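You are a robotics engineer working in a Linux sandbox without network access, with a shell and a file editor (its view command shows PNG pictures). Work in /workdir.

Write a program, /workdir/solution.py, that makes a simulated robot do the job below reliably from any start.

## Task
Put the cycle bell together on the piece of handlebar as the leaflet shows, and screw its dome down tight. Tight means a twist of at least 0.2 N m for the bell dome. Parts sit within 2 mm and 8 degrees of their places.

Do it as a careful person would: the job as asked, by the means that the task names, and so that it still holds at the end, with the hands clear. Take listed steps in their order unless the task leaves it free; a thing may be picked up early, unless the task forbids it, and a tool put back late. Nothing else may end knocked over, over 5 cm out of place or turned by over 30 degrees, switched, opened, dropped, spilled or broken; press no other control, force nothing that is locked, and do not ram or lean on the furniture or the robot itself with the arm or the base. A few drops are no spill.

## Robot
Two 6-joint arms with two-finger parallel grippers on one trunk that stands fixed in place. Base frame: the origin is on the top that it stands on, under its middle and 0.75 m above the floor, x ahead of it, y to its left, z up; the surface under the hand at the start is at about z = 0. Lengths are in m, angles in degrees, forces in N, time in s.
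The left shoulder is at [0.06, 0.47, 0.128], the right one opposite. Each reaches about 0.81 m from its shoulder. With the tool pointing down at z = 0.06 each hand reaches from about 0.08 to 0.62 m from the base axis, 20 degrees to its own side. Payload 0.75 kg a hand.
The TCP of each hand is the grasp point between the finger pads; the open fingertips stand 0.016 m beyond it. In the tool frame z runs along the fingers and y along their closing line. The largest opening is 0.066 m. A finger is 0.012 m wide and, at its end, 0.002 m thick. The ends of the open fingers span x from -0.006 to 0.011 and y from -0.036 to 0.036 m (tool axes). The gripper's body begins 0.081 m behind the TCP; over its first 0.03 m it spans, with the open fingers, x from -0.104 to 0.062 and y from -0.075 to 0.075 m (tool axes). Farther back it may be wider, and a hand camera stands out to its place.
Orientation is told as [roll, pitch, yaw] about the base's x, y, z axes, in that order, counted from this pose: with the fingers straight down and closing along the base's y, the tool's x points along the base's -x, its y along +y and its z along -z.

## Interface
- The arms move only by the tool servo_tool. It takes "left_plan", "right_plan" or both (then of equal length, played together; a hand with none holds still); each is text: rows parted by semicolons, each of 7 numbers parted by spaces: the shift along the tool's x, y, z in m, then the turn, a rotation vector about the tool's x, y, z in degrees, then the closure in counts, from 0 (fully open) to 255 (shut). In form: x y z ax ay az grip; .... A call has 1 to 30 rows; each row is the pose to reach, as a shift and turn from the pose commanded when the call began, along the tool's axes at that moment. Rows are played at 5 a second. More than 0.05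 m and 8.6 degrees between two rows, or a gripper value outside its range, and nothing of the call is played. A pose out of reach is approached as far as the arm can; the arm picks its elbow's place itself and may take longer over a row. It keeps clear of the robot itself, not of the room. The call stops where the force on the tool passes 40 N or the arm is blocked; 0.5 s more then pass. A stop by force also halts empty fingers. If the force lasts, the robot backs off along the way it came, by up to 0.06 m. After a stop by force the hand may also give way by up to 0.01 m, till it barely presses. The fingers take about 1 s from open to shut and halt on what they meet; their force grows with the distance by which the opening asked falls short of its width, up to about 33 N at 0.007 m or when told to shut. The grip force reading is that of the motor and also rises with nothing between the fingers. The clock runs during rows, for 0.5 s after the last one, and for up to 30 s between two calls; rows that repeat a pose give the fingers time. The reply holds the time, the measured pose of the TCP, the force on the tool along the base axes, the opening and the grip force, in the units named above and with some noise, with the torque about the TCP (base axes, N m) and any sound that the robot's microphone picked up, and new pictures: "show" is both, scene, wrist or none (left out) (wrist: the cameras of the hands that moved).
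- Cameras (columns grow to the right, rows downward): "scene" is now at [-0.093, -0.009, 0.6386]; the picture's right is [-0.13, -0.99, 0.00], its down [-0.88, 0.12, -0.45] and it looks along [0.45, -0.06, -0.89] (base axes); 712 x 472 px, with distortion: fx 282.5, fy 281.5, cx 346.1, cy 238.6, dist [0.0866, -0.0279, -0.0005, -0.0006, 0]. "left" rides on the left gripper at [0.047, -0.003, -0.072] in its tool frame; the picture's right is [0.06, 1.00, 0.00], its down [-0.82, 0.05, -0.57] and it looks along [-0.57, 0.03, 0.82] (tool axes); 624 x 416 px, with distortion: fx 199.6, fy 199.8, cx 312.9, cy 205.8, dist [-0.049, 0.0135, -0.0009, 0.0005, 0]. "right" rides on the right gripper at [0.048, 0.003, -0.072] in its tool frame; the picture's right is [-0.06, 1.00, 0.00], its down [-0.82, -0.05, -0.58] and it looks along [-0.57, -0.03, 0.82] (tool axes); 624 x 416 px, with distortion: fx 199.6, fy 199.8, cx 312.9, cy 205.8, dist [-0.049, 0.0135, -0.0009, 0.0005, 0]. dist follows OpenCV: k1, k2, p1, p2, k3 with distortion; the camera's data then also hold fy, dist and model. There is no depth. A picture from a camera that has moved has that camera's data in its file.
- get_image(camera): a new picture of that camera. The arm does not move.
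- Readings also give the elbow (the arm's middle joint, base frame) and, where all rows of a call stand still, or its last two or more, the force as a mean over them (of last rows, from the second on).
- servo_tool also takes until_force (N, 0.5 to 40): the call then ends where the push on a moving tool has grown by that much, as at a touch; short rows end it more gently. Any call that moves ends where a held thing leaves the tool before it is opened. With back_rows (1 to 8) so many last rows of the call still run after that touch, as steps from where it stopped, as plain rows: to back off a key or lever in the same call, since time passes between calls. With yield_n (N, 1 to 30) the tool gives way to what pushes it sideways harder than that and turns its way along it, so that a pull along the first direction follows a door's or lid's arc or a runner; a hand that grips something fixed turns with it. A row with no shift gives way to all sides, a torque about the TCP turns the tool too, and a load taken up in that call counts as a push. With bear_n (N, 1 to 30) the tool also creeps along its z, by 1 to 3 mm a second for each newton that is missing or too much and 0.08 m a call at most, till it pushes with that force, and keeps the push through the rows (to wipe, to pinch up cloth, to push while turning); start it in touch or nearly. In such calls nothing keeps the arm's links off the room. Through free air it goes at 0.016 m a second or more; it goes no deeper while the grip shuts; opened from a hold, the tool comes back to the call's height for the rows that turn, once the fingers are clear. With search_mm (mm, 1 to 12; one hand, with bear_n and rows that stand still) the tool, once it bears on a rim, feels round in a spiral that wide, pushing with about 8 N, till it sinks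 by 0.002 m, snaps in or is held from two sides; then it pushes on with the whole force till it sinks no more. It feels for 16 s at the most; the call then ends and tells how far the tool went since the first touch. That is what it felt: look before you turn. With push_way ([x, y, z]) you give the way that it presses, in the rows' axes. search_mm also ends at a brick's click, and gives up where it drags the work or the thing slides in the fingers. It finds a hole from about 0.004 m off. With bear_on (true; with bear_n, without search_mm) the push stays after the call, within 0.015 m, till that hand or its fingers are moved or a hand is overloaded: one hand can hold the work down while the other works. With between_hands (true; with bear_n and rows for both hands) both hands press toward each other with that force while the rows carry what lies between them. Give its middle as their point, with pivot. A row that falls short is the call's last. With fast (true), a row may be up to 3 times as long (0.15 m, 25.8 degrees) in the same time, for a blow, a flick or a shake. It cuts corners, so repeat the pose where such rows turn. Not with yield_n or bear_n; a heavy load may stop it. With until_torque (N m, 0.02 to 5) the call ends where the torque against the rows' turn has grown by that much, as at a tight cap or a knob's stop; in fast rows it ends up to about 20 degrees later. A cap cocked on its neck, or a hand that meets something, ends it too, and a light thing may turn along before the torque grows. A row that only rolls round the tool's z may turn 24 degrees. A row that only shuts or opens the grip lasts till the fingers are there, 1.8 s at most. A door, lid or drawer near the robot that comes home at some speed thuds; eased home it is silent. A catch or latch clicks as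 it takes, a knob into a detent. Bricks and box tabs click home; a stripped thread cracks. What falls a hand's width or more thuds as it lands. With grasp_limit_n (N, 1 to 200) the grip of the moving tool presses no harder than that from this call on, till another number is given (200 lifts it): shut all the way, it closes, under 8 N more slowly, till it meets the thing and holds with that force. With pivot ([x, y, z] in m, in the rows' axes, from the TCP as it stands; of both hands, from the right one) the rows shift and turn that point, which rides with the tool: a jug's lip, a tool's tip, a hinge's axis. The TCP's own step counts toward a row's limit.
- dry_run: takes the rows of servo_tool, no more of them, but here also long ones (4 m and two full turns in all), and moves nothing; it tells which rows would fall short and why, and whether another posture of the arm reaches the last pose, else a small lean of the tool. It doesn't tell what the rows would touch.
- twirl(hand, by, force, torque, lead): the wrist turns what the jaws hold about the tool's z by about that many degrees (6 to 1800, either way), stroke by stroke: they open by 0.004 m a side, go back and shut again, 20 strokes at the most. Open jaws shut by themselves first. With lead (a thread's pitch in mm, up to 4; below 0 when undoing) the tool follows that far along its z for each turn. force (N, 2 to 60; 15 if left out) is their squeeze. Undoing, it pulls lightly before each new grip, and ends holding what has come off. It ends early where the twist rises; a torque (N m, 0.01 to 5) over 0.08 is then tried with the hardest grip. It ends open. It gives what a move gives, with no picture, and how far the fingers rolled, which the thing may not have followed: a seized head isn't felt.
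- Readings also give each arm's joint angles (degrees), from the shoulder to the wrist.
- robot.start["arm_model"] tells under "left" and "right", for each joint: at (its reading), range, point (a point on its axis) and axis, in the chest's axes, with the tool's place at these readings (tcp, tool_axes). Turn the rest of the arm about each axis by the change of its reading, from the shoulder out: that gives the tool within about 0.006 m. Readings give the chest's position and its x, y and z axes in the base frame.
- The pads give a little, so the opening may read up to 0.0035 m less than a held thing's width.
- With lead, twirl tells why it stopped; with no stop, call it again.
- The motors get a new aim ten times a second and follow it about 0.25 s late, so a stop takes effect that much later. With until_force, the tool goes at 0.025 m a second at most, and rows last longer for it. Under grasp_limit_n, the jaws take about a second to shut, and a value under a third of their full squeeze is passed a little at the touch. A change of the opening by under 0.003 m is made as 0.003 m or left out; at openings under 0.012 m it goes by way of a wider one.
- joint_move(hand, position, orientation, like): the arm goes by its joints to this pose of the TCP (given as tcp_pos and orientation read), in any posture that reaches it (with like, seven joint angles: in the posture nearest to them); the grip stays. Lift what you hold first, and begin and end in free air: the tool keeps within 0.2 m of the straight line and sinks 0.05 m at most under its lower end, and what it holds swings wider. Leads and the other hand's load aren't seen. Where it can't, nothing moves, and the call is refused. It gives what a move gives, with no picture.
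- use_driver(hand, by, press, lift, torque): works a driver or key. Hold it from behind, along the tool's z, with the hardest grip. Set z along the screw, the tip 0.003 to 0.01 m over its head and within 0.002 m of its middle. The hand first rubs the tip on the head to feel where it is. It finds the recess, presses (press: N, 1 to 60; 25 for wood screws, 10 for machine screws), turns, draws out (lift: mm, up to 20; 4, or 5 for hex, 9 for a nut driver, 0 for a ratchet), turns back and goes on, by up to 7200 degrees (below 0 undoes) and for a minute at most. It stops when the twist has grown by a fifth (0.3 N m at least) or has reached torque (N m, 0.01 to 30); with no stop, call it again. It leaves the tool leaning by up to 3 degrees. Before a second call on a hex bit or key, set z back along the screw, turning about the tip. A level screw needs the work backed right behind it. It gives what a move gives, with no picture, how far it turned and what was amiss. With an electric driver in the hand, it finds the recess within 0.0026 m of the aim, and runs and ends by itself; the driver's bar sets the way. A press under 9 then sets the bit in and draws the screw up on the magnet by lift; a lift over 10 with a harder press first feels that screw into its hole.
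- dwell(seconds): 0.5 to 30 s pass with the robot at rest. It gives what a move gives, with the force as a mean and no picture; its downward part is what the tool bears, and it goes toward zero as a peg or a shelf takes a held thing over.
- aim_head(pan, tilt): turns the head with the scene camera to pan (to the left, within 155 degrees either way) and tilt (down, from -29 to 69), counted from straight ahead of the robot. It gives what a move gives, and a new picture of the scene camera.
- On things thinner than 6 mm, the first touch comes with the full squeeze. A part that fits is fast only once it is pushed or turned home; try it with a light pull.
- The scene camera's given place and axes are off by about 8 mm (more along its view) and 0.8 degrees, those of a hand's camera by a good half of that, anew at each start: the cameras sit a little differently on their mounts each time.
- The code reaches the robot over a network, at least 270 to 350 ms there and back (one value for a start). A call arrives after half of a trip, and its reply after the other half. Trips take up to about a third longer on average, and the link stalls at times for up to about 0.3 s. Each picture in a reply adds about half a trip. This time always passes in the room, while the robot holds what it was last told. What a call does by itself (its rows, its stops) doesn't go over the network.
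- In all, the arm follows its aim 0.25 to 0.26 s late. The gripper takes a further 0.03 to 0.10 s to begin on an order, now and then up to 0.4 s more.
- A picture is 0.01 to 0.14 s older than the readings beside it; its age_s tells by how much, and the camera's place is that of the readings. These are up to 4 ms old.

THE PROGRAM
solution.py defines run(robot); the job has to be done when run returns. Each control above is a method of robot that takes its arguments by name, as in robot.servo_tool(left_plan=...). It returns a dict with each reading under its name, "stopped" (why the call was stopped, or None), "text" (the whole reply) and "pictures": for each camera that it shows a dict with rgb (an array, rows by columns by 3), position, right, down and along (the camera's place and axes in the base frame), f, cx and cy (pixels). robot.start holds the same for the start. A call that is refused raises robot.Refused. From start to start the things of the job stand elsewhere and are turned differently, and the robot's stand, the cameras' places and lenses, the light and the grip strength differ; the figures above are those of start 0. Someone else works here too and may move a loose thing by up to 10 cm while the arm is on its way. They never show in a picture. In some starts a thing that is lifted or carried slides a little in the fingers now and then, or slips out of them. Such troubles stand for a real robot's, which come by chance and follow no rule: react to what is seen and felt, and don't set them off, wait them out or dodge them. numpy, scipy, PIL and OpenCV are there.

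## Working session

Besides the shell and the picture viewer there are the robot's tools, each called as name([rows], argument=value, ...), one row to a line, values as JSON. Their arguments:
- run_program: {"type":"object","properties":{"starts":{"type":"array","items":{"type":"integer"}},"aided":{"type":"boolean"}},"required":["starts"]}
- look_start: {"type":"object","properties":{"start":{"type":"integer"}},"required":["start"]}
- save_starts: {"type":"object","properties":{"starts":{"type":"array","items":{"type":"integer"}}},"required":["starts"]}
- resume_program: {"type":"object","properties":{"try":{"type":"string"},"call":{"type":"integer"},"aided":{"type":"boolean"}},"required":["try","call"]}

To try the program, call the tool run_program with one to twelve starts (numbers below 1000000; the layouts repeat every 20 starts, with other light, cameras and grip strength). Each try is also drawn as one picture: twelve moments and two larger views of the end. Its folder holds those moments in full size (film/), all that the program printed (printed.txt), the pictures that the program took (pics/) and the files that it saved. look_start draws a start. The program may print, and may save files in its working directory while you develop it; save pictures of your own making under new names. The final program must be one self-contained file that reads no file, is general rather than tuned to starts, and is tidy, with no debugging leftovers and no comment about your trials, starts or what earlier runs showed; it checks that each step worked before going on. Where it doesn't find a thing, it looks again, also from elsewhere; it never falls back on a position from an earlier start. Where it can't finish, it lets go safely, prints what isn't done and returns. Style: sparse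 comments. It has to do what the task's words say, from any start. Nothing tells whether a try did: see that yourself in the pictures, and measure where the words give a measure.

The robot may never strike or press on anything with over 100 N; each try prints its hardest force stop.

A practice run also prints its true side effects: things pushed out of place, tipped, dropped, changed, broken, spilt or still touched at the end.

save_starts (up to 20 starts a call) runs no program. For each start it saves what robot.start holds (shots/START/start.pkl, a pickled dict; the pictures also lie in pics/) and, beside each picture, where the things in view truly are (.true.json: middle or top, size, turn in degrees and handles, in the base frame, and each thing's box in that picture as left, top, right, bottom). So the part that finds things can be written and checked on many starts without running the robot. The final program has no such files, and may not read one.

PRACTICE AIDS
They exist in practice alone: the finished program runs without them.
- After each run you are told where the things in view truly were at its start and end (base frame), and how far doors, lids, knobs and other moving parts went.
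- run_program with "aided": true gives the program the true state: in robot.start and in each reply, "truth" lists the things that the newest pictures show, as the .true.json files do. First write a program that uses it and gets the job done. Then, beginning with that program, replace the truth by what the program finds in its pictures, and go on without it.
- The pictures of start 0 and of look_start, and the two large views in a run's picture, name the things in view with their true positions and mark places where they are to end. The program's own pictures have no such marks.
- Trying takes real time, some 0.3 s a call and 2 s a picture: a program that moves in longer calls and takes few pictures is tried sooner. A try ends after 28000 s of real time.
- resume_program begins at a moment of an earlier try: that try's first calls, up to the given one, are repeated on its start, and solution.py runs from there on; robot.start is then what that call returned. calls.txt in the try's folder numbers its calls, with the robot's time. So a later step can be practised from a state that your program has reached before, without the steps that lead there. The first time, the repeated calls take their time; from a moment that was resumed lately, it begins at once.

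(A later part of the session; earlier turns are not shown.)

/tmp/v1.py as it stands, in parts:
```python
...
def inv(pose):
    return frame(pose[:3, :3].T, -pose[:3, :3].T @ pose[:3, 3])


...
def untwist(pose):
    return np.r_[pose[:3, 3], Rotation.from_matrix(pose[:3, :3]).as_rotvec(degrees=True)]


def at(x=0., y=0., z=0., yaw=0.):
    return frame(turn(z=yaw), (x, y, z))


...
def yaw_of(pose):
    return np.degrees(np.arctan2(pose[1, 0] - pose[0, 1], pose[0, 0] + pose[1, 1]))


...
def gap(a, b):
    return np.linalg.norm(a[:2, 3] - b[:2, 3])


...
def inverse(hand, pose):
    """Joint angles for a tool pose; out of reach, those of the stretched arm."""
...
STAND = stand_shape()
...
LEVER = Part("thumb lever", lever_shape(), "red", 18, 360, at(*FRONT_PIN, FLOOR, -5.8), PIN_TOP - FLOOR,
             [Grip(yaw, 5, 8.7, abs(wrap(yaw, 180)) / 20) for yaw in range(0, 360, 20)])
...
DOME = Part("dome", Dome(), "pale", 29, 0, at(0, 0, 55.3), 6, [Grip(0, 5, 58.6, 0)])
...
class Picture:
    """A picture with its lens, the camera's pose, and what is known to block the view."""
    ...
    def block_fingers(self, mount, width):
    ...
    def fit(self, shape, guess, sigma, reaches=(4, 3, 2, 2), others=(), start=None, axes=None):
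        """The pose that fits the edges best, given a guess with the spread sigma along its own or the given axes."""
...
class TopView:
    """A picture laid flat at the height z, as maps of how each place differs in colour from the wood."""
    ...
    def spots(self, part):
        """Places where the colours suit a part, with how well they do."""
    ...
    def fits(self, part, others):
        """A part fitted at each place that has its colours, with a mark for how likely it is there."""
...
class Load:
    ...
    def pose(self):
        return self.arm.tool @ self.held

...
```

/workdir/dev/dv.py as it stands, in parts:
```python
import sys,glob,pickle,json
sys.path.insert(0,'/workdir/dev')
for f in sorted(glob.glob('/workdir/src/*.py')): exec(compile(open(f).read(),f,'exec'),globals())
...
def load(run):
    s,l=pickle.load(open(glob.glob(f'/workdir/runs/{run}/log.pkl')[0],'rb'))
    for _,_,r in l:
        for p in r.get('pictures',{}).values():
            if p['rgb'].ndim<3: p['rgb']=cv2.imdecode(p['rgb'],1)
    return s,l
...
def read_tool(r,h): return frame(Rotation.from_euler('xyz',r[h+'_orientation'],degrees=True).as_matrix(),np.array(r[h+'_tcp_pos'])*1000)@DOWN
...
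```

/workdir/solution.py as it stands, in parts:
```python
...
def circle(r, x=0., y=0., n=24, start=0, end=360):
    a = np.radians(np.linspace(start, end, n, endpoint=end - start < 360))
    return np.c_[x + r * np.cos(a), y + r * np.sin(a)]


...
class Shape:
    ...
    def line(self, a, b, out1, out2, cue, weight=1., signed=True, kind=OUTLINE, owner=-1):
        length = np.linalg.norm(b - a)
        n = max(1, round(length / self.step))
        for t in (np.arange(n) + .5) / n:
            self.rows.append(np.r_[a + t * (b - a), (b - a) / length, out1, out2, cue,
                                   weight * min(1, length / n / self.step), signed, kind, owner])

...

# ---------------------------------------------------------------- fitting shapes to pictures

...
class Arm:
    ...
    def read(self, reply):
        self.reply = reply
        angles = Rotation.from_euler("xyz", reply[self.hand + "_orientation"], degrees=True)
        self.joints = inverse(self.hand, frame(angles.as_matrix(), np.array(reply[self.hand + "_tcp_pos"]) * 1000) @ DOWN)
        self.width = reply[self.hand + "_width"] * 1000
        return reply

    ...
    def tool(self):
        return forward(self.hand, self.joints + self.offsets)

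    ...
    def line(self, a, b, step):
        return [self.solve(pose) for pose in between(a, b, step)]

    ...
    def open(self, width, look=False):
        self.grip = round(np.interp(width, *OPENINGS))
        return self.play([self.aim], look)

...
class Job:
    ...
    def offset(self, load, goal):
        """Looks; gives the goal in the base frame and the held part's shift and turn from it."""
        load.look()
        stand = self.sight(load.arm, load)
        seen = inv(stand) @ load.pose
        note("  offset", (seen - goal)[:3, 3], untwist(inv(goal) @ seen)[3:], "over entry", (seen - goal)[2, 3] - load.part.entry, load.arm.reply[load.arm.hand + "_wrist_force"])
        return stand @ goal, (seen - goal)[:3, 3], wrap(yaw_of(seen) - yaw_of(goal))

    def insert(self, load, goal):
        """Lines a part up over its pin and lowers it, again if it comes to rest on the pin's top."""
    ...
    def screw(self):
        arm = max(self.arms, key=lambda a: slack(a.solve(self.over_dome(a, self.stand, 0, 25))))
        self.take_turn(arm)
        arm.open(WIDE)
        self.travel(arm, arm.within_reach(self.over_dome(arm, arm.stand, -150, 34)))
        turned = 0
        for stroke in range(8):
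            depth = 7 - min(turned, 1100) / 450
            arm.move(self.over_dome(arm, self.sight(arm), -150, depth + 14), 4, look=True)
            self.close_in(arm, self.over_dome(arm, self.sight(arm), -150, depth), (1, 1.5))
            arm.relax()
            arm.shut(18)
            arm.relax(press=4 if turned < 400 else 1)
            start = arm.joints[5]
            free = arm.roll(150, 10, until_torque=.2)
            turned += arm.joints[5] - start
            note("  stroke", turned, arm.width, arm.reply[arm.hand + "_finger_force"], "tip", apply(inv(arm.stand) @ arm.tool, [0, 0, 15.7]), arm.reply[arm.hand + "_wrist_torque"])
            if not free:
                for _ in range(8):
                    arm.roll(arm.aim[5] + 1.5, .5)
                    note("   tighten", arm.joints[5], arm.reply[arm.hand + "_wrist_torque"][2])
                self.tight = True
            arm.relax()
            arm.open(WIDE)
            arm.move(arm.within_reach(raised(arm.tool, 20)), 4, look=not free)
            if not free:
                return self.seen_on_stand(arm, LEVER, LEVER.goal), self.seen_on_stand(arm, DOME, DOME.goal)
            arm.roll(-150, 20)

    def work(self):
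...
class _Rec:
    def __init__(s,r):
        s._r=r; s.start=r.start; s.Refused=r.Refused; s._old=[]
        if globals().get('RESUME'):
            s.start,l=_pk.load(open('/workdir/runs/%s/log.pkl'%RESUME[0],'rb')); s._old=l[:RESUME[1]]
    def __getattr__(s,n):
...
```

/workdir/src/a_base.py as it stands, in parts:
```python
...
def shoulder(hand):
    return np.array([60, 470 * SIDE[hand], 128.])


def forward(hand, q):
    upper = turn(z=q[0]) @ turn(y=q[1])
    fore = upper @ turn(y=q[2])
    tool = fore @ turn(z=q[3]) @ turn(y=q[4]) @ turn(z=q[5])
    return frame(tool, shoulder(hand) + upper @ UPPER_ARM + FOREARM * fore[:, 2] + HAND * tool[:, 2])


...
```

View /tmp/m.png

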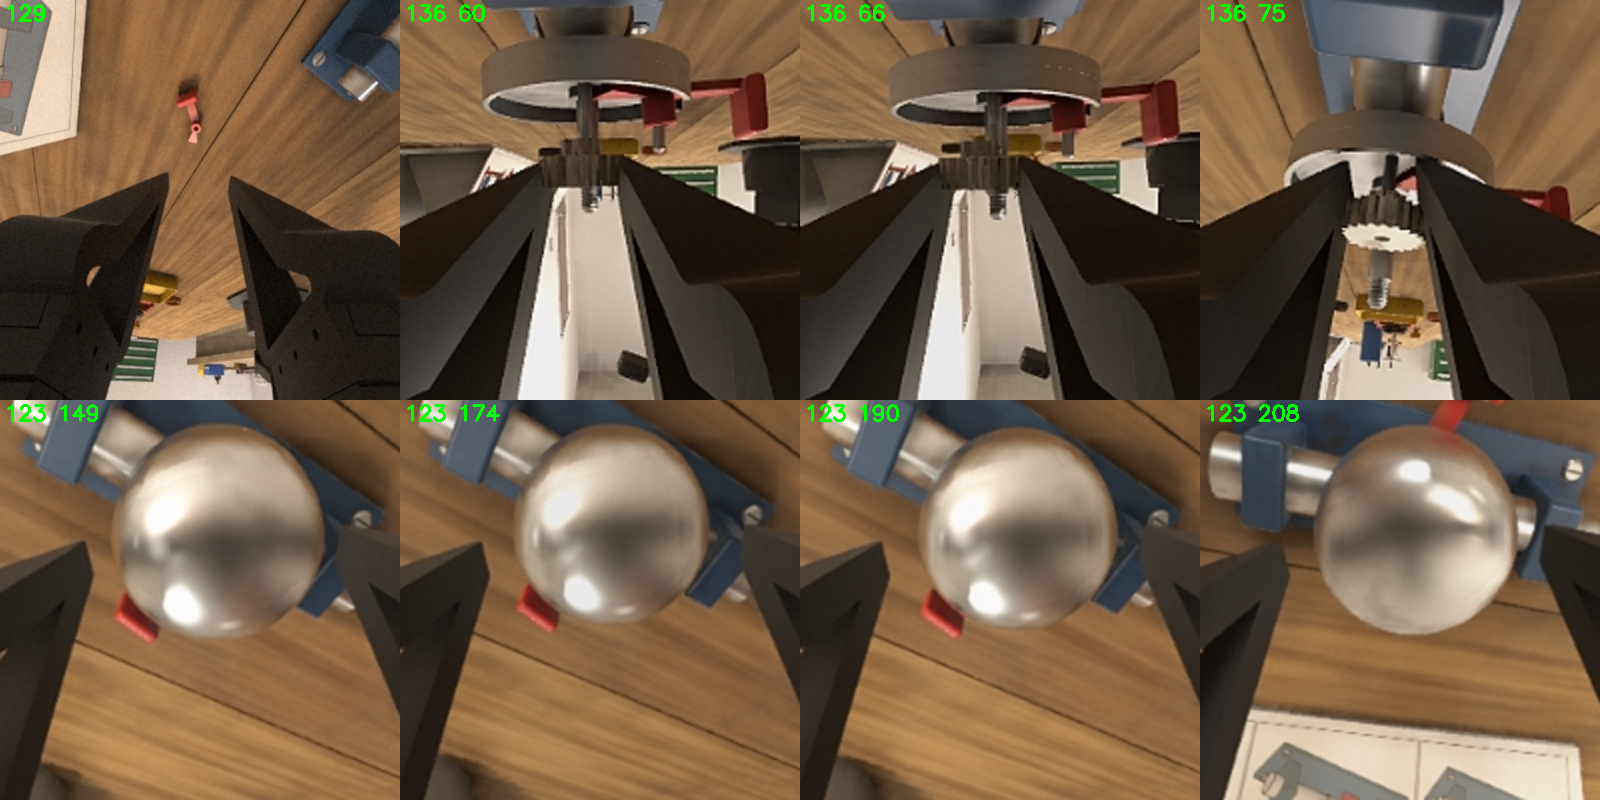

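```bash
cd /workdir; cat > dev/replay.py <<'E'
import pickle,glob,cv2,numpy as np,types
class Done(BaseException): pass
def replay(run,upto=None,patch=None,src=None,quiet=True):
    """Runs a try's program on its logged replies; returns its namespace with JOB."""
    d=glob.glob(f'/workdir/runs/{run}')[0]
    start,log=pickle.load(open(d+'/log.pkl','rb'))
    code=open(src or d+'/solution.py').read().split('\n# DEV')[0]
    ns={'note':(lambda *a:None) if quiet else (lambda *a:print('[%d]'%R.n,*a)),'print':lambda *a:None}
    class R:
        n=0
        class Refused(Exception): pass
        def __getattr__(s,name):
            def f(**k):
                if R.n>=min(len(log),upto or 1e9): raise Done()
                o=log[R.n]; R.n+=1
                if o[0]!=name: print('differs at',R.n); raise Done()
                r=o[2]
                return {**r,'pictures':{c:{**p,'rgb':cv2.imdecode(p['rgb'],1)} for c,p in r.get('pictures',{}).items()}}
            return f
    R.start=start
    exec(compile(code,d+'/solution.py','exec'),ns); ns['R']=R; ns['LOG']=log
    if patch: patch(ns)
    ns['JOB']=ns['Job'](R())
    try: ns['JOB'].work()
    except Done: pass
    return ns
E
cat > /tmp/j.py <<'E'
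import sys; sys.path.insert(0,'/workdir/dev')
from replay import *
from multiprocessing import Pool
def one(run):
    data=[];pics=[]
    def patch(ns):
        A=ns['Arm']; old=A.play
        def play(s,aims,*a,**k):
            b=(s.aim.copy(),s.joints.copy()); ok=old(s,aims,*a,**k)
            data.append(dict(hand=s.hand,aim0=b[0],q0=b[1],aims=np.array(aims),q=s.joints.copy(),ok=ok,n=ns['R'].n,z=s.tool[2,3],w=s.width,grip=s.grip,F=s.reply[s.hand+'_wrist_force'],T=s.reply[s.hand+'_wrist_torque'],lead=s.lead.copy()))
            return ok
        A.play=play
        oldp=A.picture
        def picture(s):
            p=oldp(s); pics.append(dict(n=ns['R'].n,hand=s.hand,camera=p.camera,mount=s.mount,width=s.width,stand=s.stand,tool=s.tool)); return p
        A.picture=picture
    replay(run,patch=patch)
    return run,data,pics
runs=[r.split('/')[-1] for r in sorted(glob.glob('/workdir/runs/017_*'))]
with Pool(2) as P: out=P.map(one,runs)
pickle.dump(out,open('/tmp/joints.pkl','wb'))
E
OMP_NUM_THREADS=1 OPENBLAS_NUM_THREADS=1 python3 /tmp/j.py
cat > /tmp/j2.py <<'E'
import pickle,numpy as np,cv2
out=pickle.load(open('/tmp/joints.pkl','rb'))
exec(open('/workdir/src/a_base.py').read())
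W,H=400,260
im=np.full((H*3,W*3,3),255,np.uint8)
cols=[(0,0,255),(0,160,0),(255,0,0),(0,160,200),(200,0,200),(160,160,0)]
for ri,(run,data,pics) in enumerate(out[:6]):
    for d in data:
        if not d['ok'] or abs(d['F'][2])>12: continue
        tot=np.r_[[d['aim0']],d['aims']]
        lag=d['aims'][-1]-d['q']; mv=d['q']-d['q0']
        P=forward(d['hand'],d['q']); reach=np.linalg.norm((P[:3,3]-shoulder(d['hand']))[:2])
        for j in range(6):
            if abs(mv[j])<.1: continue
            x=int((reach-150)/500*W); y=int(H/2-lag[j]/(1.3 if j==1 else .65)*H/2)
            if 0<=x<W and 0<=y<H: cv2.circle(im,(x+j%3*W,y+j//3*H),2,cols[ri],-1 if d['hand']=='left' else 1)
for j in range(6):
    cv2.rectangle(im,(j%3*W,j//3*H),(j%3*W+W,j//3*H+H),(0,0,0)); cv2.line(im,(j%3*W,j//3*H+H//2),(j%3*W+W,j//3*H+H//2),(180,180,180))
cv2.imwrite('/tmp/m.png',im[:2*H])
E
python3 /tmp/j2.py
```

```text
(no output)
```

View /tmp/m.png

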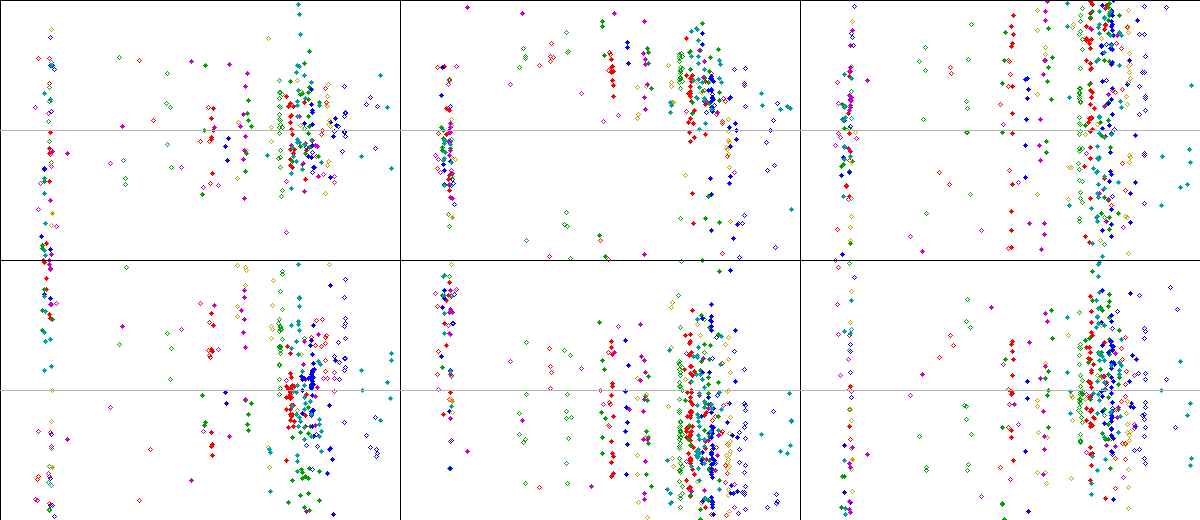

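```bash
cd /workdir; cat > /tmp/j3.py <<'E'
import pickle,numpy as np
np.set_printoptions(precision=2,suppress=True,linewidth=220,sign=' ',floatmode='fixed')
out=pickle.load(open('/tmp/joints.pkl','rb'))
for run,data,pics in out:
    if run[-3:] in('126',):
        for d in data:
            if 22<d['n']<28 or 36<d['n']<43 or 53<d['n']<60: print(d['n'],d['hand'][0],len(d['aims']),'daim',d['aims'][-1]-d['aim0'],'dq',d['q']-d['q0'],'lag',d['aims'][-1]-d['q'],np.array(d['F']))
    if run[-3:] in('122',):
        for d in data:
            if 24<d['n']<58: print(d['n'],d['hand'][0],len(d['aims']),'daim',d['aims'][-1]-d['aim0'],'dq',d['q']-d['q0'],'lag',d['aims'][-1]-d['q'],np.array(d['F']))
E
python3 /tmp/j3.py; grep -c . runs/017_start122/calls.txt; python3 - <<'E'
import pickle
s,l=pickle.load(open('/workdir/runs/017_start122/log.pkl','rb'))
print(l[25][2]['text']); print(l[25][2].keys())
E
```

```text
25 l 20 daim [  12.60   15.06  -34.35    0.30   20.82 -123.63] dq [  12.49   13.63  -35.39    0.28   21.53 -123.68] lag [ 0.12  0.08  0.45 -0.19 -0.49  0.04] [-3.80  6.50 -1.50]
26 l 5 daim [ 0.44 -1.36  2.12 -0.91 -1.45  0.78] dq [ 0.39  0.00  1.82 -0.74 -1.49  0.61] lag [ 0.17 -1.29  0.75 -0.35 -0.45  0.21] [ 2.70 -5.30  0.60]
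27 l 5 daim [ 0.01  0.87  0.40  0.33 -0.44 -0.18] dq [ 0.07 -0.03  0.63  0.09 -0.66  0.05] lag [ 0.12 -0.39  0.52 -0.10 -0.24 -0.01] [ 2.10 -3.90  1.20]
28 l 17 daim [ 0.01  1.27  0.95 -0.27 -1.46  0.00] dq [ 0.07  0.33  1.01 -0.34 -1.49  0.14] lag [ 0.06  0.55  0.46 -0.04 -0.21 -0.15] [-0.80 -0.40  2.70]
29 l 10 daim [-0.19  0.90  1.33  0.28 -1.97  0.33] dq [-0.07  0.53  1.44  0.23 -1.99  0.27] lag [-0.05  0.91  0.35  0.02 -0.19 -0.09] [ 0.70 -0.20 11.10]
30 l 1 daim [ 0.07 -1.49  0.00 -0.26 -0.10  0.19] dq [-0.00 -0.01  0.02 -0.14 -0.04 -0.06] lag [ 0.02 -0.57  0.33 -0.10 -0.26  0.16] [-1.10 -0.30  0.10]
31 l 1 daim [ 0.00  0.00  0.00  0.00  0.00  0.00] dq [-0.04  0.07 -0.12  0.03 -0.09 -0.05] lag [ 0.06 -0.63  0.45 -0.13 -0.17  0.21] [ 2.00 -2.80  0.20]
32 l 11 daim [-0.00 -2.36 -4.30  0.02  5.49 -0.24] dq [-0.00 -1.14 -3.32  0.01  5.05  0.09] lag [ 0.06 -1.85 -0.53 -0.13  0.27 -0.12] [-0.20  0.30 -2.50]
33 l 16 daim [ 32.93 -60.43  49.65   0.70  11.69  30.12] dq [ 33.09 -61.68  48.85   0.04  11.30  30.18] lag [-0.09 -0.60  0.27  0.53  0.66 -0.18] [ 3.20 -1.60  2.00]
35 l 1 daim [ 0.00  0.00  0.00  0.00  0.00  0.00] dq [ 0.08 -0.11  0.19 -0.14  0.19  0.07] lag [-0.17 -0.49  0.08  0.67  0.47 -0.25] [ 1.60 -1.00  0.50]
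37 l 25 daim [-20.91  63.31 -52.68   0.80  -9.51 159.13] dq [-20.91  62.70 -52.60   1.29  -8.90 158.84] lag [-0.18  0.12 -0.01  0.18 -0.13  0.04] [-2.40  3.20 -0.60]
38 l 1 daim [ 0.00  0.00  0.00  0.00  0.00  0.00] dq [-0.03  0.23 -0.31 -0.01  0.22 -0.02] lag [-0.15 -0.12  0.30  0.19 -0.34  0.06] [-4.00  5.00 -1.10]
39 l 4 daim [-0.17  2.14  6.76 -0.87 -8.75 -0.21] dq [-0.36  1.63  6.51 -0.66 -8.74 -0.33] lag [ 0.04  0.39  0.56 -0.01 -0.35  0.19] [ 0.00 -0.10  1.40]
40 l 5 daim [ 0.19  1.39  2.43  0.40 -3.53  0.28] dq [ 0.16  1.42  2.28  0.39 -3.74  0.20] lag [ 0.07  0.36  0.71  0.01 -0.14  0.26] [ 0.90 -0.70  1.50]
41 l 7 daim [ 0.09  0.75  0.76 -0.26 -1.23  0.13] dq [ 0.07  0.74  0.78 -0.25 -1.05  0.24] lag [ 0.10  0.37  0.68  0.00 -0.32  0.16] [ 2.00 -1.70  0.90]
42 l 1 daim [-0.10 -0.68 -0.38  0.05  0.41 -0.05] dq [-0.01 -0.01  0.06 -0.17  0.22 -0.05] lag [ 0.01 -0.30  0.24  0.22 -0.13  0.16] [-2.50  2.50 -0.50]
43 l 1 daim [ 0.00  0.00  0.00  0.00  0.00  0.00] dq [-0.01 -0.04  0.09  0.08 -0.12 -0.04] lag [ 0.02 -0.26  0.14  0.14 -0.01  0.20] [ 0.90 -1.50  1.30]
44 l 5 daim [ 0.00 -2.00 -1.47  0.00  3.03 -0.03] dq [ 0.03 -0.28 -1.15 -0.03  2.91  0.07] lag [-0.01 -1.98 -0.18  0.17  0.10  0.10] [-0.50  1.10 -2.80]
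46 l 26 daim [ -11.42    3.10  -15.13    0.09   12.36 -135.54] dq [ -11.18    1.17  -15.84    0.21   13.04 -134.90] lag [-0.25 -0.05  0.53  0.05 -0.59 -0.54] [-4.60  7.70 -0.90]
47 l 5 daim [-0.28 -1.83  2.10 -0.23 -2.10 -0.67] dq [-0.43 -0.03  2.01 -0.15 -2.58 -1.25] lag [-0.10 -1.85  0.62 -0.02 -0.11  0.04] [ 5.30 -7.40  1.40]
48 l 4 daim [ 0.29 -0.12  0.26 -0.06  0.13  0.73] dq [ 0.03 -0.09  0.38  0.06  0.22  0.52] lag [ 0.16 -1.89  0.50 -0.14 -0.20  0.24] [ 0.80 -2.40 -0.60]
49 l 4 daim [ 0.15 -0.16  0.30 -0.08 -0.52  0.01] dq [ 0.18 -0.14  0.08  0.00  0.06  0.18] lag [ 0.14 -1.91  0.73 -0.22 -0.78  0.07] [-1.90  0.80 -2.10]
50 l 4 daim [-0.20 -0.06  0.20 -0.05 -0.57 -0.36] dq [ 0.02  0.06 -0.02 -0.06 -0.64  0.02] lag [-0.08 -2.02  0.95 -0.22 -0.71 -0.31] [ 3.10 -5.00 -0.20]
51 l 3 daim [-0.08  2.09 -0.88 -0.02  0.89 -0.14] dq [ 0.00 -0.08  0.11 -0.10 -0.03 -0.48] lag [-0.16  0.14 -0.03 -0.14  0.21  0.03] [-1.80  2.40 -0.60]
52 l 17 daim [-0.04  0.42  1.86  0.15 -1.98  0.49] dq [-0.14  0.32  1.31  0.19 -1.51  0.52] lag [-0.07  0.25  0.52 -0.18 -0.26  0.00] [-0.40  2.20  0.10]
53 l 9 daim [ 0.23  0.74  1.28 -0.14 -1.74 -0.32] dq [ 0.08  0.51  1.19 -0.10 -1.71 -0.02] lag [ 0.08  0.48  0.61 -0.22 -0.29 -0.30] [ 0.60 -1.20  2.50]
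54 l 1 daim [-0.09 -1.36 -0.21  0.20  0.01  0.30] dq [ 0.00  0.01  0.03  0.00 -0.05 -0.00] lag [-0.01 -0.89  0.37 -0.02 -0.24  0.00] [-0.40  1.80 -1.00]
55 l 1 daim [ 0.00  0.00  0.00  0.00  0.00  0.00] dq [-0.03  0.01 -0.05  0.10  0.05 -0.05] lag [ 0.02 -0.90  0.42 -0.13 -0.29  0.05] [-0.40  1.60 -0.30]
56 l 11 daim [ 0.00 -2.15 -4.79  0.00  5.85 -0.00] dq [-0.00 -1.06 -4.13 -0.04  5.69 -0.03] lag [ 0.02 -1.99 -0.24 -0.08 -0.13  0.08] [-1.40  1.60 -3.30]
57 l 17 daim [ 32.34 -65.72  59.67   0.15   6.91 -24.08] dq [ 32.62 -67.26  59.44  -0.31   6.24 -23.32] lag [-0.26 -0.46 -0.02  0.38  0.54 -0.68] [ 2.90 -2.10  1.80]
23 r 22 daim [ 11.04 -10.12   9.07   0.06   3.05  97.72] dq [ 10.96 -11.98   7.60  -0.01   4.05  97.71] lag [ 0.04  0.16  0.66  0.59 -0.56 -0.21] [ 0.40  0.70  1.00]
24 r 4 daim [-0.32 -0.09  1.50  0.27 -1.88 -0.80] dq [-0.03  0.09  1.56  0.15 -2.03 -0.60] lag [-0.26 -0.03  0.60  0.70 -0.42 -0.41] [ 0.60  0.00  0.90]
25 r 4 daim [-0.16  0.30  0.21  0.13 -0.31  0.46] dq [-0.18  0.15  0.31  0.21 -0.40 -0.05] lag [-0.24  0.12  0.50  0.62 -0.33  0.10] [ 1.10  2.20  1.40]
26 r 16 daim [ 0.20  0.74  0.93 -0.32 -1.65  0.28] dq [ 0.06  0.44  1.24 -0.11 -2.03  0.47] lag [-0.10  0.42  0.18  0.42  0.06 -0.08] [-0.20  0.60  1.80]
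27 r 9 daim [-0.11  1.09  1.10  0.12 -2.03 -0.45] dq [ 0.02  0.86  0.69  0.02 -1.23 -0.21] lag [-0.23  0.66  0.59  0.51 -0.74 -0.32] [-1.90 -1.40 13.00]
37 r 4 daim [ -0.50  -1.54  11.34   1.13 -11.21  -0.23] dq [ -0.20   0.18  12.06   1.07 -11.76  -0.16] lag [-0.32 -2.09 -0.43  0.99  0.23 -0.27] [ 0.90  9.40  0.00]
38 r 2 daim [-0.35 -0.24  1.82  0.06 -2.87 -0.09] dq [-0.51 -0.09  1.15 -0.05 -2.37  0.08] lag [-0.16 -2.24  0.24  1.10 -0.28 -0.44] [ 1.70  9.50  0.40]
39 r 8 daim [ 0.38  2.62  1.21  0.11 -1.67 -0.14] dq [ 0.07  0.48  0.85  0.20 -1.45 -0.19] lag [ 0.15 -0.10  0.60  1.01 -0.50 -0.40] [ 0.70  1.10  1.40]
40 r 5 daim [ 0.12  0.03  0.36 -0.50 -0.22  0.36] dq [ 0.15  0.13  0.44 -0.39 -0.32  0.14] lag [ 0.12 -0.20  0.52  0.90 -0.39 -0.17] [ 0.30  0.40  2.00]
41 r 4 daim [-0.18 -1.69 -0.82  0.36  0.52 -0.23] dq [-0.05 -0.08  0.14  0.44  0.20 -0.05] lag [-0.01 -1.80 -0.44  0.82 -0.07 -0.35] [ 0.10 -0.10 -1.90]
42 r 4 daim [ 0.06 -0.02 -0.22 -0.38 -0.25 -0.04] dq [ 0.01  0.10 -1.04 -0.49  0.29 -0.08] lag [ 0.04 -1.92  0.38  0.93 -0.61 -0.32] [-0.70 -4.80 -1.20]
54 r 4 daim [ -0.75  -1.36  10.39   0.83 -10.22  -0.35] dq [ -0.64   0.03   9.64   0.88 -10.06  -0.63] lag [-0.18 -1.41  0.13  0.85 -0.01 -0.21] [ 1.70  7.20 -0.10]
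55 r 4 daim [ 0.62  2.16  2.31 -0.33 -3.29  0.37] dq [ 0.22  0.99  2.12 -0.22 -3.29  0.23] lag [ 0.23 -0.24  0.32  0.74 -0.00 -0.07] [ 1.20  3.20  1.00]
56 r 6 daim [ 0.19  0.54  0.79  0.20 -1.32  0.15] dq [ 0.30  0.46  0.93  0.04 -1.00  0.19] lag [ 0.12 -0.17  0.17  0.91 -0.33 -0.12] [ 0.20  1.60  1.50]
57 r 5 daim [-0.46 -1.15 -0.96  0.13 -0.30 -0.23] dq [-0.09 -0.04 -0.63  0.11 -0.25 -0.12] lag [-0.25 -1.28 -0.16  0.93 -0.38 -0.23] [-0.80 -4.80 -1.00]
58 r 6 daim [-0.02 -0.06  0.85  0.02 -0.06  0.15] dq [-0.29 -0.01  0.08  0.29 -0.30 -0.07] lag [ 0.02 -1.34  0.61  0.67 -0.14 -0.01] [ 1.30  4.70  0.40]
59 r 7 daim [ 0.36 -0.06  0.40 -0.28  0.55  0.14] dq [ 0.21  0.09  0.27 -0.29  0.77  0.19] lag [ 0.17 -1.48  0.74  0.68 -0.36 -0.06] [ 1.80  5.50 -0.10]
199
t: 72.2
left_tcp_pos: [0.3093, 0.027, 0.0892]
left_orientation: [0.1, 0.0, -2.5]
left_wrist_force: [2.7, -5.3, 0.6]
left_wrist_torque: [0.14, 0.0, 0.0]
left_width: 0.0078
left_finger_force: 29.9
left_joint angles: [60.7, 33.2, 0.0, 67.9, 0.0, 79.0, 58.2]
left_elbow: [0.165, 0.2832, 0.3459]
right_tcp_pos: [0.2473, -0.3709, 0.2317]
right_orientation: [0.6, -0.6, -0.2]
right_wrist_force: [0.1, 0.8, -0.3]
right_wrist_torque: [-0.01, 0.0, 0.0]
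right_width: 0.0659
right_finger_force: 0.1
right_joint angles: [27.6, -28.5, 0.0, 116.3, 0.3, 91.4, 27.7]
right_elbow: [-0.0198, -0.512, 0.4202]
left joints allow a turn about the tool's z of: [230.0, -110.0]
chest position: [-0.0001, 0.0001, 0.1279]
chest axes: [[1.0, 0.0, 0.0], [0.0, 1.0, 0.0], [0.0, 0.0, 1.0]]
head pan, tilt: [0.0, 58.1]
dict_keys(['stopped', 'text', 't', 'left_tcp_pos', 'left_orientation', 'left_wrist_force', 'left_wrist_torque', 'left_width', 'left_finger_force', 'left_joint angles', 'left_elbow', 'right_tcp_pos', 'right_orientation', 'right_wrist_force', 'right_wrist_torque', 'right_width', 'right_finger_force', 'right_joint angles', 'right_elbow', "left joints allow a turn about the tool's z of", 'chest position', 'chest axes', 'head pan, tilt', 'truth', 'pictures'])
```

```bash
cd /workdir; cat > /tmp/j4.py <<'E'
exec(open('/workdir/dev/dv.py').read())
np.set_printoptions(precision=3)
s,l=load('017_start122')
R=[x[2] for x in l[3:50] if 'right_tcp_pos' in x[2]]
for k in ('right_tcp_pos','right_orientation','right_joint angles','right_elbow'):
    a=np.array([r[k] for r in R]); print(k,a.mean(0),a.std(0)*(1000 if 'pos' in k or 'elbow' in k else 1))
q=np.array([inverse('right',read_tool(r,'right')) for r in R]); print('ik',q.mean(0),q.std(0))
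# camera vs tool
M=[]
for _,_,r in l:
    if 'left' in r.get('pictures',{}) and 'left_tcp_pos' in r:
        p=Picture(r['pictures']['left']); M.append(inv(read_tool(r,'left'))@p.camera); last=r['pictures']['left']
D=np.array([untwist(inv(M[0])@m) for m in M]); print(D.std(0),len(D)); print({k:v for k,v in last.items() if k!='rgb'})
# joint readings vs IK
D=[];Q=[]
for _,_,r in l:
    if 'left_tcp_pos' in r:
        j=np.array(r['left_joint angles']); q=inverse('left',read_tool(r,'left')); Q.append(q); D.append(np.r_[j[[0,1,3,4,5,6]]])
D=np.array(D);Q=np.array(Q)
for j in range(6):
    A=np.c_[Q[:,j],np.ones(len(Q))]; c=np.linalg.lstsq(A,D[:,j],rcond=None)[0]; print(j,c,(A@c-D[:,j]).std())
E
python3 /tmp/j4.py
```

```text
right_tcp_pos [ 0.247 -0.371  0.232] [0.251 0.1   0.411]
right_orientation [ 0.585 -0.538 -0.168] [0.101 0.141 0.047]
right_joint angles [ 27.604 -28.434   0.    116.289   0.291  91.415  27.728] [0.02  0.157 0.    0.037 0.028 0.041 0.045]
right_elbow [-0.02  -0.512  0.42 ] [0.863 0.378 0.253]
ik [ 27.627 -28.426 116.243   0.267  91.434  27.801] [0.033 0.162 0.05  0.037 0.055 0.069]
[0.67  0.601 0.425 0.038 0.035 0.028] 48
{'position': array([0.342, 0.074, 0.17 ]), 'right': array([ 0.908, -0.419,  0.018]), 'down': array([-0.353, -0.74 ,  0.572]), 'along': array([-0.227, -0.525, -0.82 ]), 'f': 199.6, 'cx': 312.9, 'cy': 205.8, 'fy': 199.8, 'dist': array([-0.049,  0.013, -0.001,  0.001,  0.   ]), 'model': 'radial', 'age_s': 0.037}
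0 [-1.    -0.006] 0.04141049506848595
1 [1.    0.003] 0.049329209632637504
2 [0.999 0.101] 0.0596094081232367
3 [-1.039  0.027] 0.050907911756794016
4 [ 1.001 -0.136] 0.06886334076479321
5 [-1.    -0.035] 0.048236512761107686
```

```bash
cd /workdir; grep -c "NOT IN" runs/017*/notes.txt runs/014*/notes.txt | tr '\n' ' '; for k in 124 130 132; do grep -B3 -A3 SLID runs/017_start$k/notes.txt | grep "held\|SLID\|offset" | cut -c1-150; done; grep -h "refit" runs/017*/notes.txt | awk '{print $NF}' | tr -d ']' | sort -n | awk '{a[NR]=$1} END{print a[1],a[int(NR*.05)],a[int(NR*.5)],a[int(NR*.95)],a[NR]}'; cat > /tmp/a.py <<'E'
exec(open('/workdir/dev/dv.py').read())
out=pickle.load(open('/tmp/joints.pkl','rb'))
for run,data,pics in out:
    if run[-3:] in ('123',):
        s,l=load(run); seen=set()
        for d in pics:
            if d['n']<34 or d['n'] in seen or d['hand'] not in l[d['n']-1][2].get('pictures',{}): continue
            seen.add(d['n'])
            p=Picture(l[d['n']-1][2]['pictures'][d['hand']]); p.camera=d['camera']; p.block_fingers(d['mount'],d['width'])
            if gap(d['tool'],d['stand'])>40: continue
            st=p.fit(STAND,d['stand'],(1,1,1,.3,.3,.3)).pose
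            O=[(DOME.shape,st@DOME.goal)] if d['n']>140 else []
            f=max([p.fit(LEVER.shape,st@LEVER.goal@at(yaw=y),(.2,.2,.3,.3,.3,8),others=O) for y in (-20,-10,0,10)],key=lambda f:f.quality)
            print((d['n'],round(yaw_of(inv(st@LEVER.goal)@f.pose)),round(f.quality,1),round(f.seen)),end=' ')
    if run[-3:]=='129':
        s,l=load(run); d=[d for d in pics if d['n']==15][0]
        p=Picture(l[14][2]['pictures'][d['hand']]); p.camera=d['camera']; p.block_fingers(d['mount'],d['width'])
        v=TopView(p,6.); print(); print(v.spots(LEVER),[(m,f.quality,f.pose[:3,3],yaw_of(f.pose)) for m,_,f in v.fits(LEVER,[])])
E
python3 /tmp/a.py
```

```text
runs/017_start122/notes.txt:0 runs/017_start123/notes.txt:1 runs/017_start124/notes.txt:0 runs/017_start126/notes.txt:0 runs/017_start127/notes.txt:0 runs/017_start128/notes.txt:0 runs/017_start129/notes.txt:0 runs/017_start130/notes.txt:0 runs/017_start131/notes.txt:0 runs/017_start132/notes.txt:0 runs/017_start133/notes.txt:0 runs/017_start136/notes.txt:12 runs/014_start100/notes.txt:1 runs/014_start101/notes.txt:0 runs/014_start105/notes.txt:0 runs/014_start114/notes.txt:0 [128]   offset [ 0.15  1.26 11.78] [-0.09  0.19 -0.4 ] over entry 5.78 [3.8, -5.5, 0.2]
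[129]    held [-0.48 -0.1  -1.45 -0.21 -0.46 -0.  ] 0.55 loose [-0.56  0.04 -2.   -1.    1.82  0.37] 0.75
[129]    SLID
[129]   offset [ 0.93  1.16 10.04] [0.73 1.96 0.01] over entry 4.04 [-4.4, 6.6, -2.7]
[130]    held [-0.04  0.03 -0.08 -0.18  0.23 -0.  ] 0.76 loose [-0.05 -0.   -0.14 -0.63  0.85 -0.29] 0.77
[147]   offset [ 0.14 -0.07  1.27] [-0.1   0.28 -0.08] over entry -4.73 [0.9, 0.5, 1.8]
[148]    held [ 0.37 -0.13  0.22  0.19  0.77  0.22] 0.57 loose [ 0.15 -0.06 -0.07  1.18  5.3  -2.43] 0.72
[148]    SLID
[148]   offset [-0.02 -0.8   0.69] [-1.11  4.37  2.68] over entry -5.31 [1.1, 3.0, 8.9]
[62]   offset [-0.67  0.85 12.55] [0.54 0.19 0.1 ] over entry -4.45 [1.1, 2.6, 2.7]
[63]    held [ 1.08 -0.01  0.64  0.01 -0.13 -0.04] 0.39 loose [ 1.27 -0.02  1.44 -0.04 -1.96 -0.06] 0.51
[63]    SLID
[63]   offset [-0.46  0.65  1.02] [ 0.4  -1.73  0.27] over entry -15.98 [-0.8, -0.3, 13.5]
-1.54 -1.03 -0.07 0.46 0.98
(34, 1, np.float64(0.6), 145) (49, 0, np.float64(0.5), 180) (50, 0, np.float64(0.5), 181) (52, 0, np.float64(0.5), 181) (53, 0, np.float64(0.5), 176) (56, 0, np.float64(0.5), 181) (69, -14, np.float64(0.5), 149) (70, -14, np.float64(0.4), 137) (72, -15, np.float64(0.4), 118) (73, -15, np.float64(0.4), 121) (74, -14, np.float64(0.5), 135) (75, -14, np.float64(0.5), 142) (76, -14, np.float64(0.5), 131) (77, -15, np.float64(0.3), 122) (78, -14, np.float64(0.5), 133) (79, -14, np.float64(0.4), 128) (80, -15, np.float64(0.3), 115) (81, -15, np.float64(0.2), 101) (84, -15, np.float64(0.3), 164) Traceback (most recent call last):
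  File "/tmp/a.py", line 10, in <module>
    if gap(d['tool'],d['stand'])>40: continue
       ~~~^^^^^^^^^^^^^^^^^^^^^^
  File "/workdir/src/a_base.py", line 66, in gap
    return np.linalg.norm(a[:2, 3] - b[:2, 3])
                                     ~^^^^^^^
TypeError: 'NoneType' object is not subscriptable
```

```bash
cd /workdir; for k in 122 123 124 130 132 133; do grep "stroke\|tighten" runs/017_start$k/notes.txt | awk '{ if($2=="stroke") printf "%s(w%s f%s T%s) ",$3,$4,$5,$NF; else printf "%s:%s ",$3,$4} END{print ""}'; done; grep -h STOPPED runs/017_start122/notes.txt | cut -c1-250; cat > /tmp/a.py <<'E'
exec(open('/workdir/dev/dv.py').read())
out=pickle.load(open('/tmp/joints.pkl','rb'))
for run,data,pics in out:
    if run[-3:]=='129':
        s,l=load(run); d=[d for d in pics if d['n']==15][0]
        p=Picture(l[14][2]['pictures'][d['hand']]); p.camera=d['camera']; p.block_fingers(d['mount'],d['width'])
        v=TopView(p,6.); print(v.spots(LEVER),[(m,f.quality,f.pose[:3,3],yaw_of(f.pose)) for m,_,f in v.fits(LEVER,[])])
        im=np.dstack([v.maps['red'],v.free*.4,v.maps['pale']])*255
        cv2.imwrite('/tmp/m.png',cv2.resize(im[::-1,::-1,::-1].astype('uint8'),None,fx=1.5,fy=1.5))
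        print(d['camera'][:3,3], p.rgb[100:135:5,300:310:3].reshape(-1,3))
E
python3 /tmp/a.py; grep -m3 "sees thumb" runs/017_start129/notes.txt; grep "TROUBLE\|sees thumb\|plan" runs/017_start129/notes.txt | cut -c1-140
```

```text
299.22(w58.50 f16.60 T0.0]) 598.64(w57.30 f16.00 T0.06]) 898.33(w57.70 f16.60 T0.06]) 1100.69(w57.30 f16.50 T-0.34]) 52.29:-0.15 52.48:0.26 53.15:0.38 54.55:0.37 56.37:0.40 57.87:0.38 59.23:0.38 60.53:0.43 
299.58(w57.40 f15.40 T0.0]) 599.59(w58.50 f15.10 T0.05]) 898.62(w57.80 f15.90 T0.07]) 1091.36(w57.40 f15.20 T-0.34]) 42.26:-0.06 42.36:0.32 43.51:0.34 44.21:0.49 45.46:0.61 47.05:0.58 48.65:0.57 50.01:0.55 
299.59(w57.40 f17.70 T0.04]) 599.19(w58.60 f18.60 T0.07]) 898.09(w57.40 f18.70 T0.06]) 1089.28(w57.60 f16.90 T-0.24]) 41.15:0.09 41.25:0.42 42.39:0.50 43.97:0.49 45.19:0.51 46.92:0.52 48.03:0.59 49.53:0.60 
299.51(w57.30 f14.40 T0.05]) 599.16(w58.20 f16.30 T0.08]) 898.87(w57.30 f15.70 T0.05]) 1097.49(w57.30 f13.90 T-0.34]) 48.65:0.00 48.70:0.35 49.76:0.47 50.82:0.54 52.79:0.48 53.82:0.51 55.59:0.51 57.18:0.54 
299.65(w57.90 f15.50 T0.05]) 599.00(w58.20 f16.70 T0.06]) 898.52(w57.30 f15.40 T0.05]) 1067.05(w58.20 f16.50 T-0.04]) 18.71:0.20 19.62:0.30 21.22:0.33 22.74:0.34 24.18:0.30 25.40:0.35 26.80:0.36 28.31:0.41 
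299.81(w58.20 f17.00 T0.09]) 599.37(w58.20 f16.70 T0.03]) 898.66(w57.30 f16.50 T0.08]) 1067.48(w58.50 f18.00 T-0.16]) 18.73:0.12 19.44:0.30 20.74:0.31 22.14:0.27 23.86:0.30 25.27:0.30 27.04:0.28 28.92:0.18 
[186] STOPPED stopped in row 5 (left hand): the torque grew by the amount asked; the commanded pose is now the measured one
[(array([464., 118.]), np.float32(0.15379307))] [(np.float64(0.17695215131301173), np.float64(0.4027050885455945), array([458.84, 131.82,   0.02]), np.float64(129.33428674381403))]
[491.76  57.94 173.1 ] [[213.  91.  77.]
 [235. 108.  92.]
 [233. 110.  96.]
 [145.  73.  48.]
 [205. 110.  92.]
 [201. 107.  92.]
 [184. 104.  87.]
 [105.  72.  43.]
 [193. 126. 100.]
 [216. 125. 106.]
 [227. 125. 107.]
 [115.  62.  43.]
 [143.  90.  58.]
 [212. 125. 107.]
 [199. 115.  96.]
 [135.  79.  65.]
 [122.  82.  49.]
 [149.  97.  75.]
 [114.  51.  41.]
 [ 96.  33.  25.]
 [116.  79.  50.]
 [144.  73.  54.]
 [232. 139. 120.]
 [229. 137. 121.]
 [121.  83.  54.]
 [169.  97.  74.]
 [170.  86.  72.]
 [157.  73.  61.]]
[3]   sees thumb lever 0.65 [457.74 127.3    0.  ] 136.30 moved 0.00
[4]   sees thumb lever 0.64 [457.71 127.34   0.  ] 134.41 moved 0.05
[33]   sees thumb lever 0.44 [458.77 130.53  -0.  ] 135.27 moved 0.00
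[3]   sees thumb lever 0.65 [457.74 127.3    0.  ] 136.30 moved 0.00
[4]   sees thumb lever 0.64 [457.71 127.34   0.  ] 134.41 moved 0.05
[4]  plan left final 2.40 Grip(yaw=340, depth=5, width=8.7, cost=1.0) lean 12.00 yaws 114.41 -25.49 [366.61 -24.5 ]
[15] TROUBLE the thumb lever is not where it was seen
[33]   sees thumb lever 0.44 [458.77 130.53  -0.  ] 135.27 moved 0.00
[33]  plan left final 2.40 Grip(yaw=340, depth=5, width=8.7, cost=1.0) lean 12.00 yaws 115.27 -25.91 [367.95 -19.8 ]
[35] TROUBLE the thumb lever is not where it was seen
[46]   sees thumb lever 0.41 [458.89 130.23  -0.  ] 134.17 moved 0.00
[46]  plan left final 2.40 Grip(yaw=340, depth=5, width=8.7, cost=1.0) lean 12.00 yaws 114.17 -25.91 [367.95 -19.8 ]
[48] TROUBLE the thumb lever is not where it was seen
[59]   sees thumb lever 0.44 [458.87 130.64  -0.  ] 134.80 moved 0.00
[59]  plan left final 2.40 Grip(yaw=340, depth=5, width=8.7, cost=1.0) lean 12.00 yaws 114.80 -25.91 [367.95 -19.8 ]
[61] TROUBLE the thumb lever is not where it was seen
```

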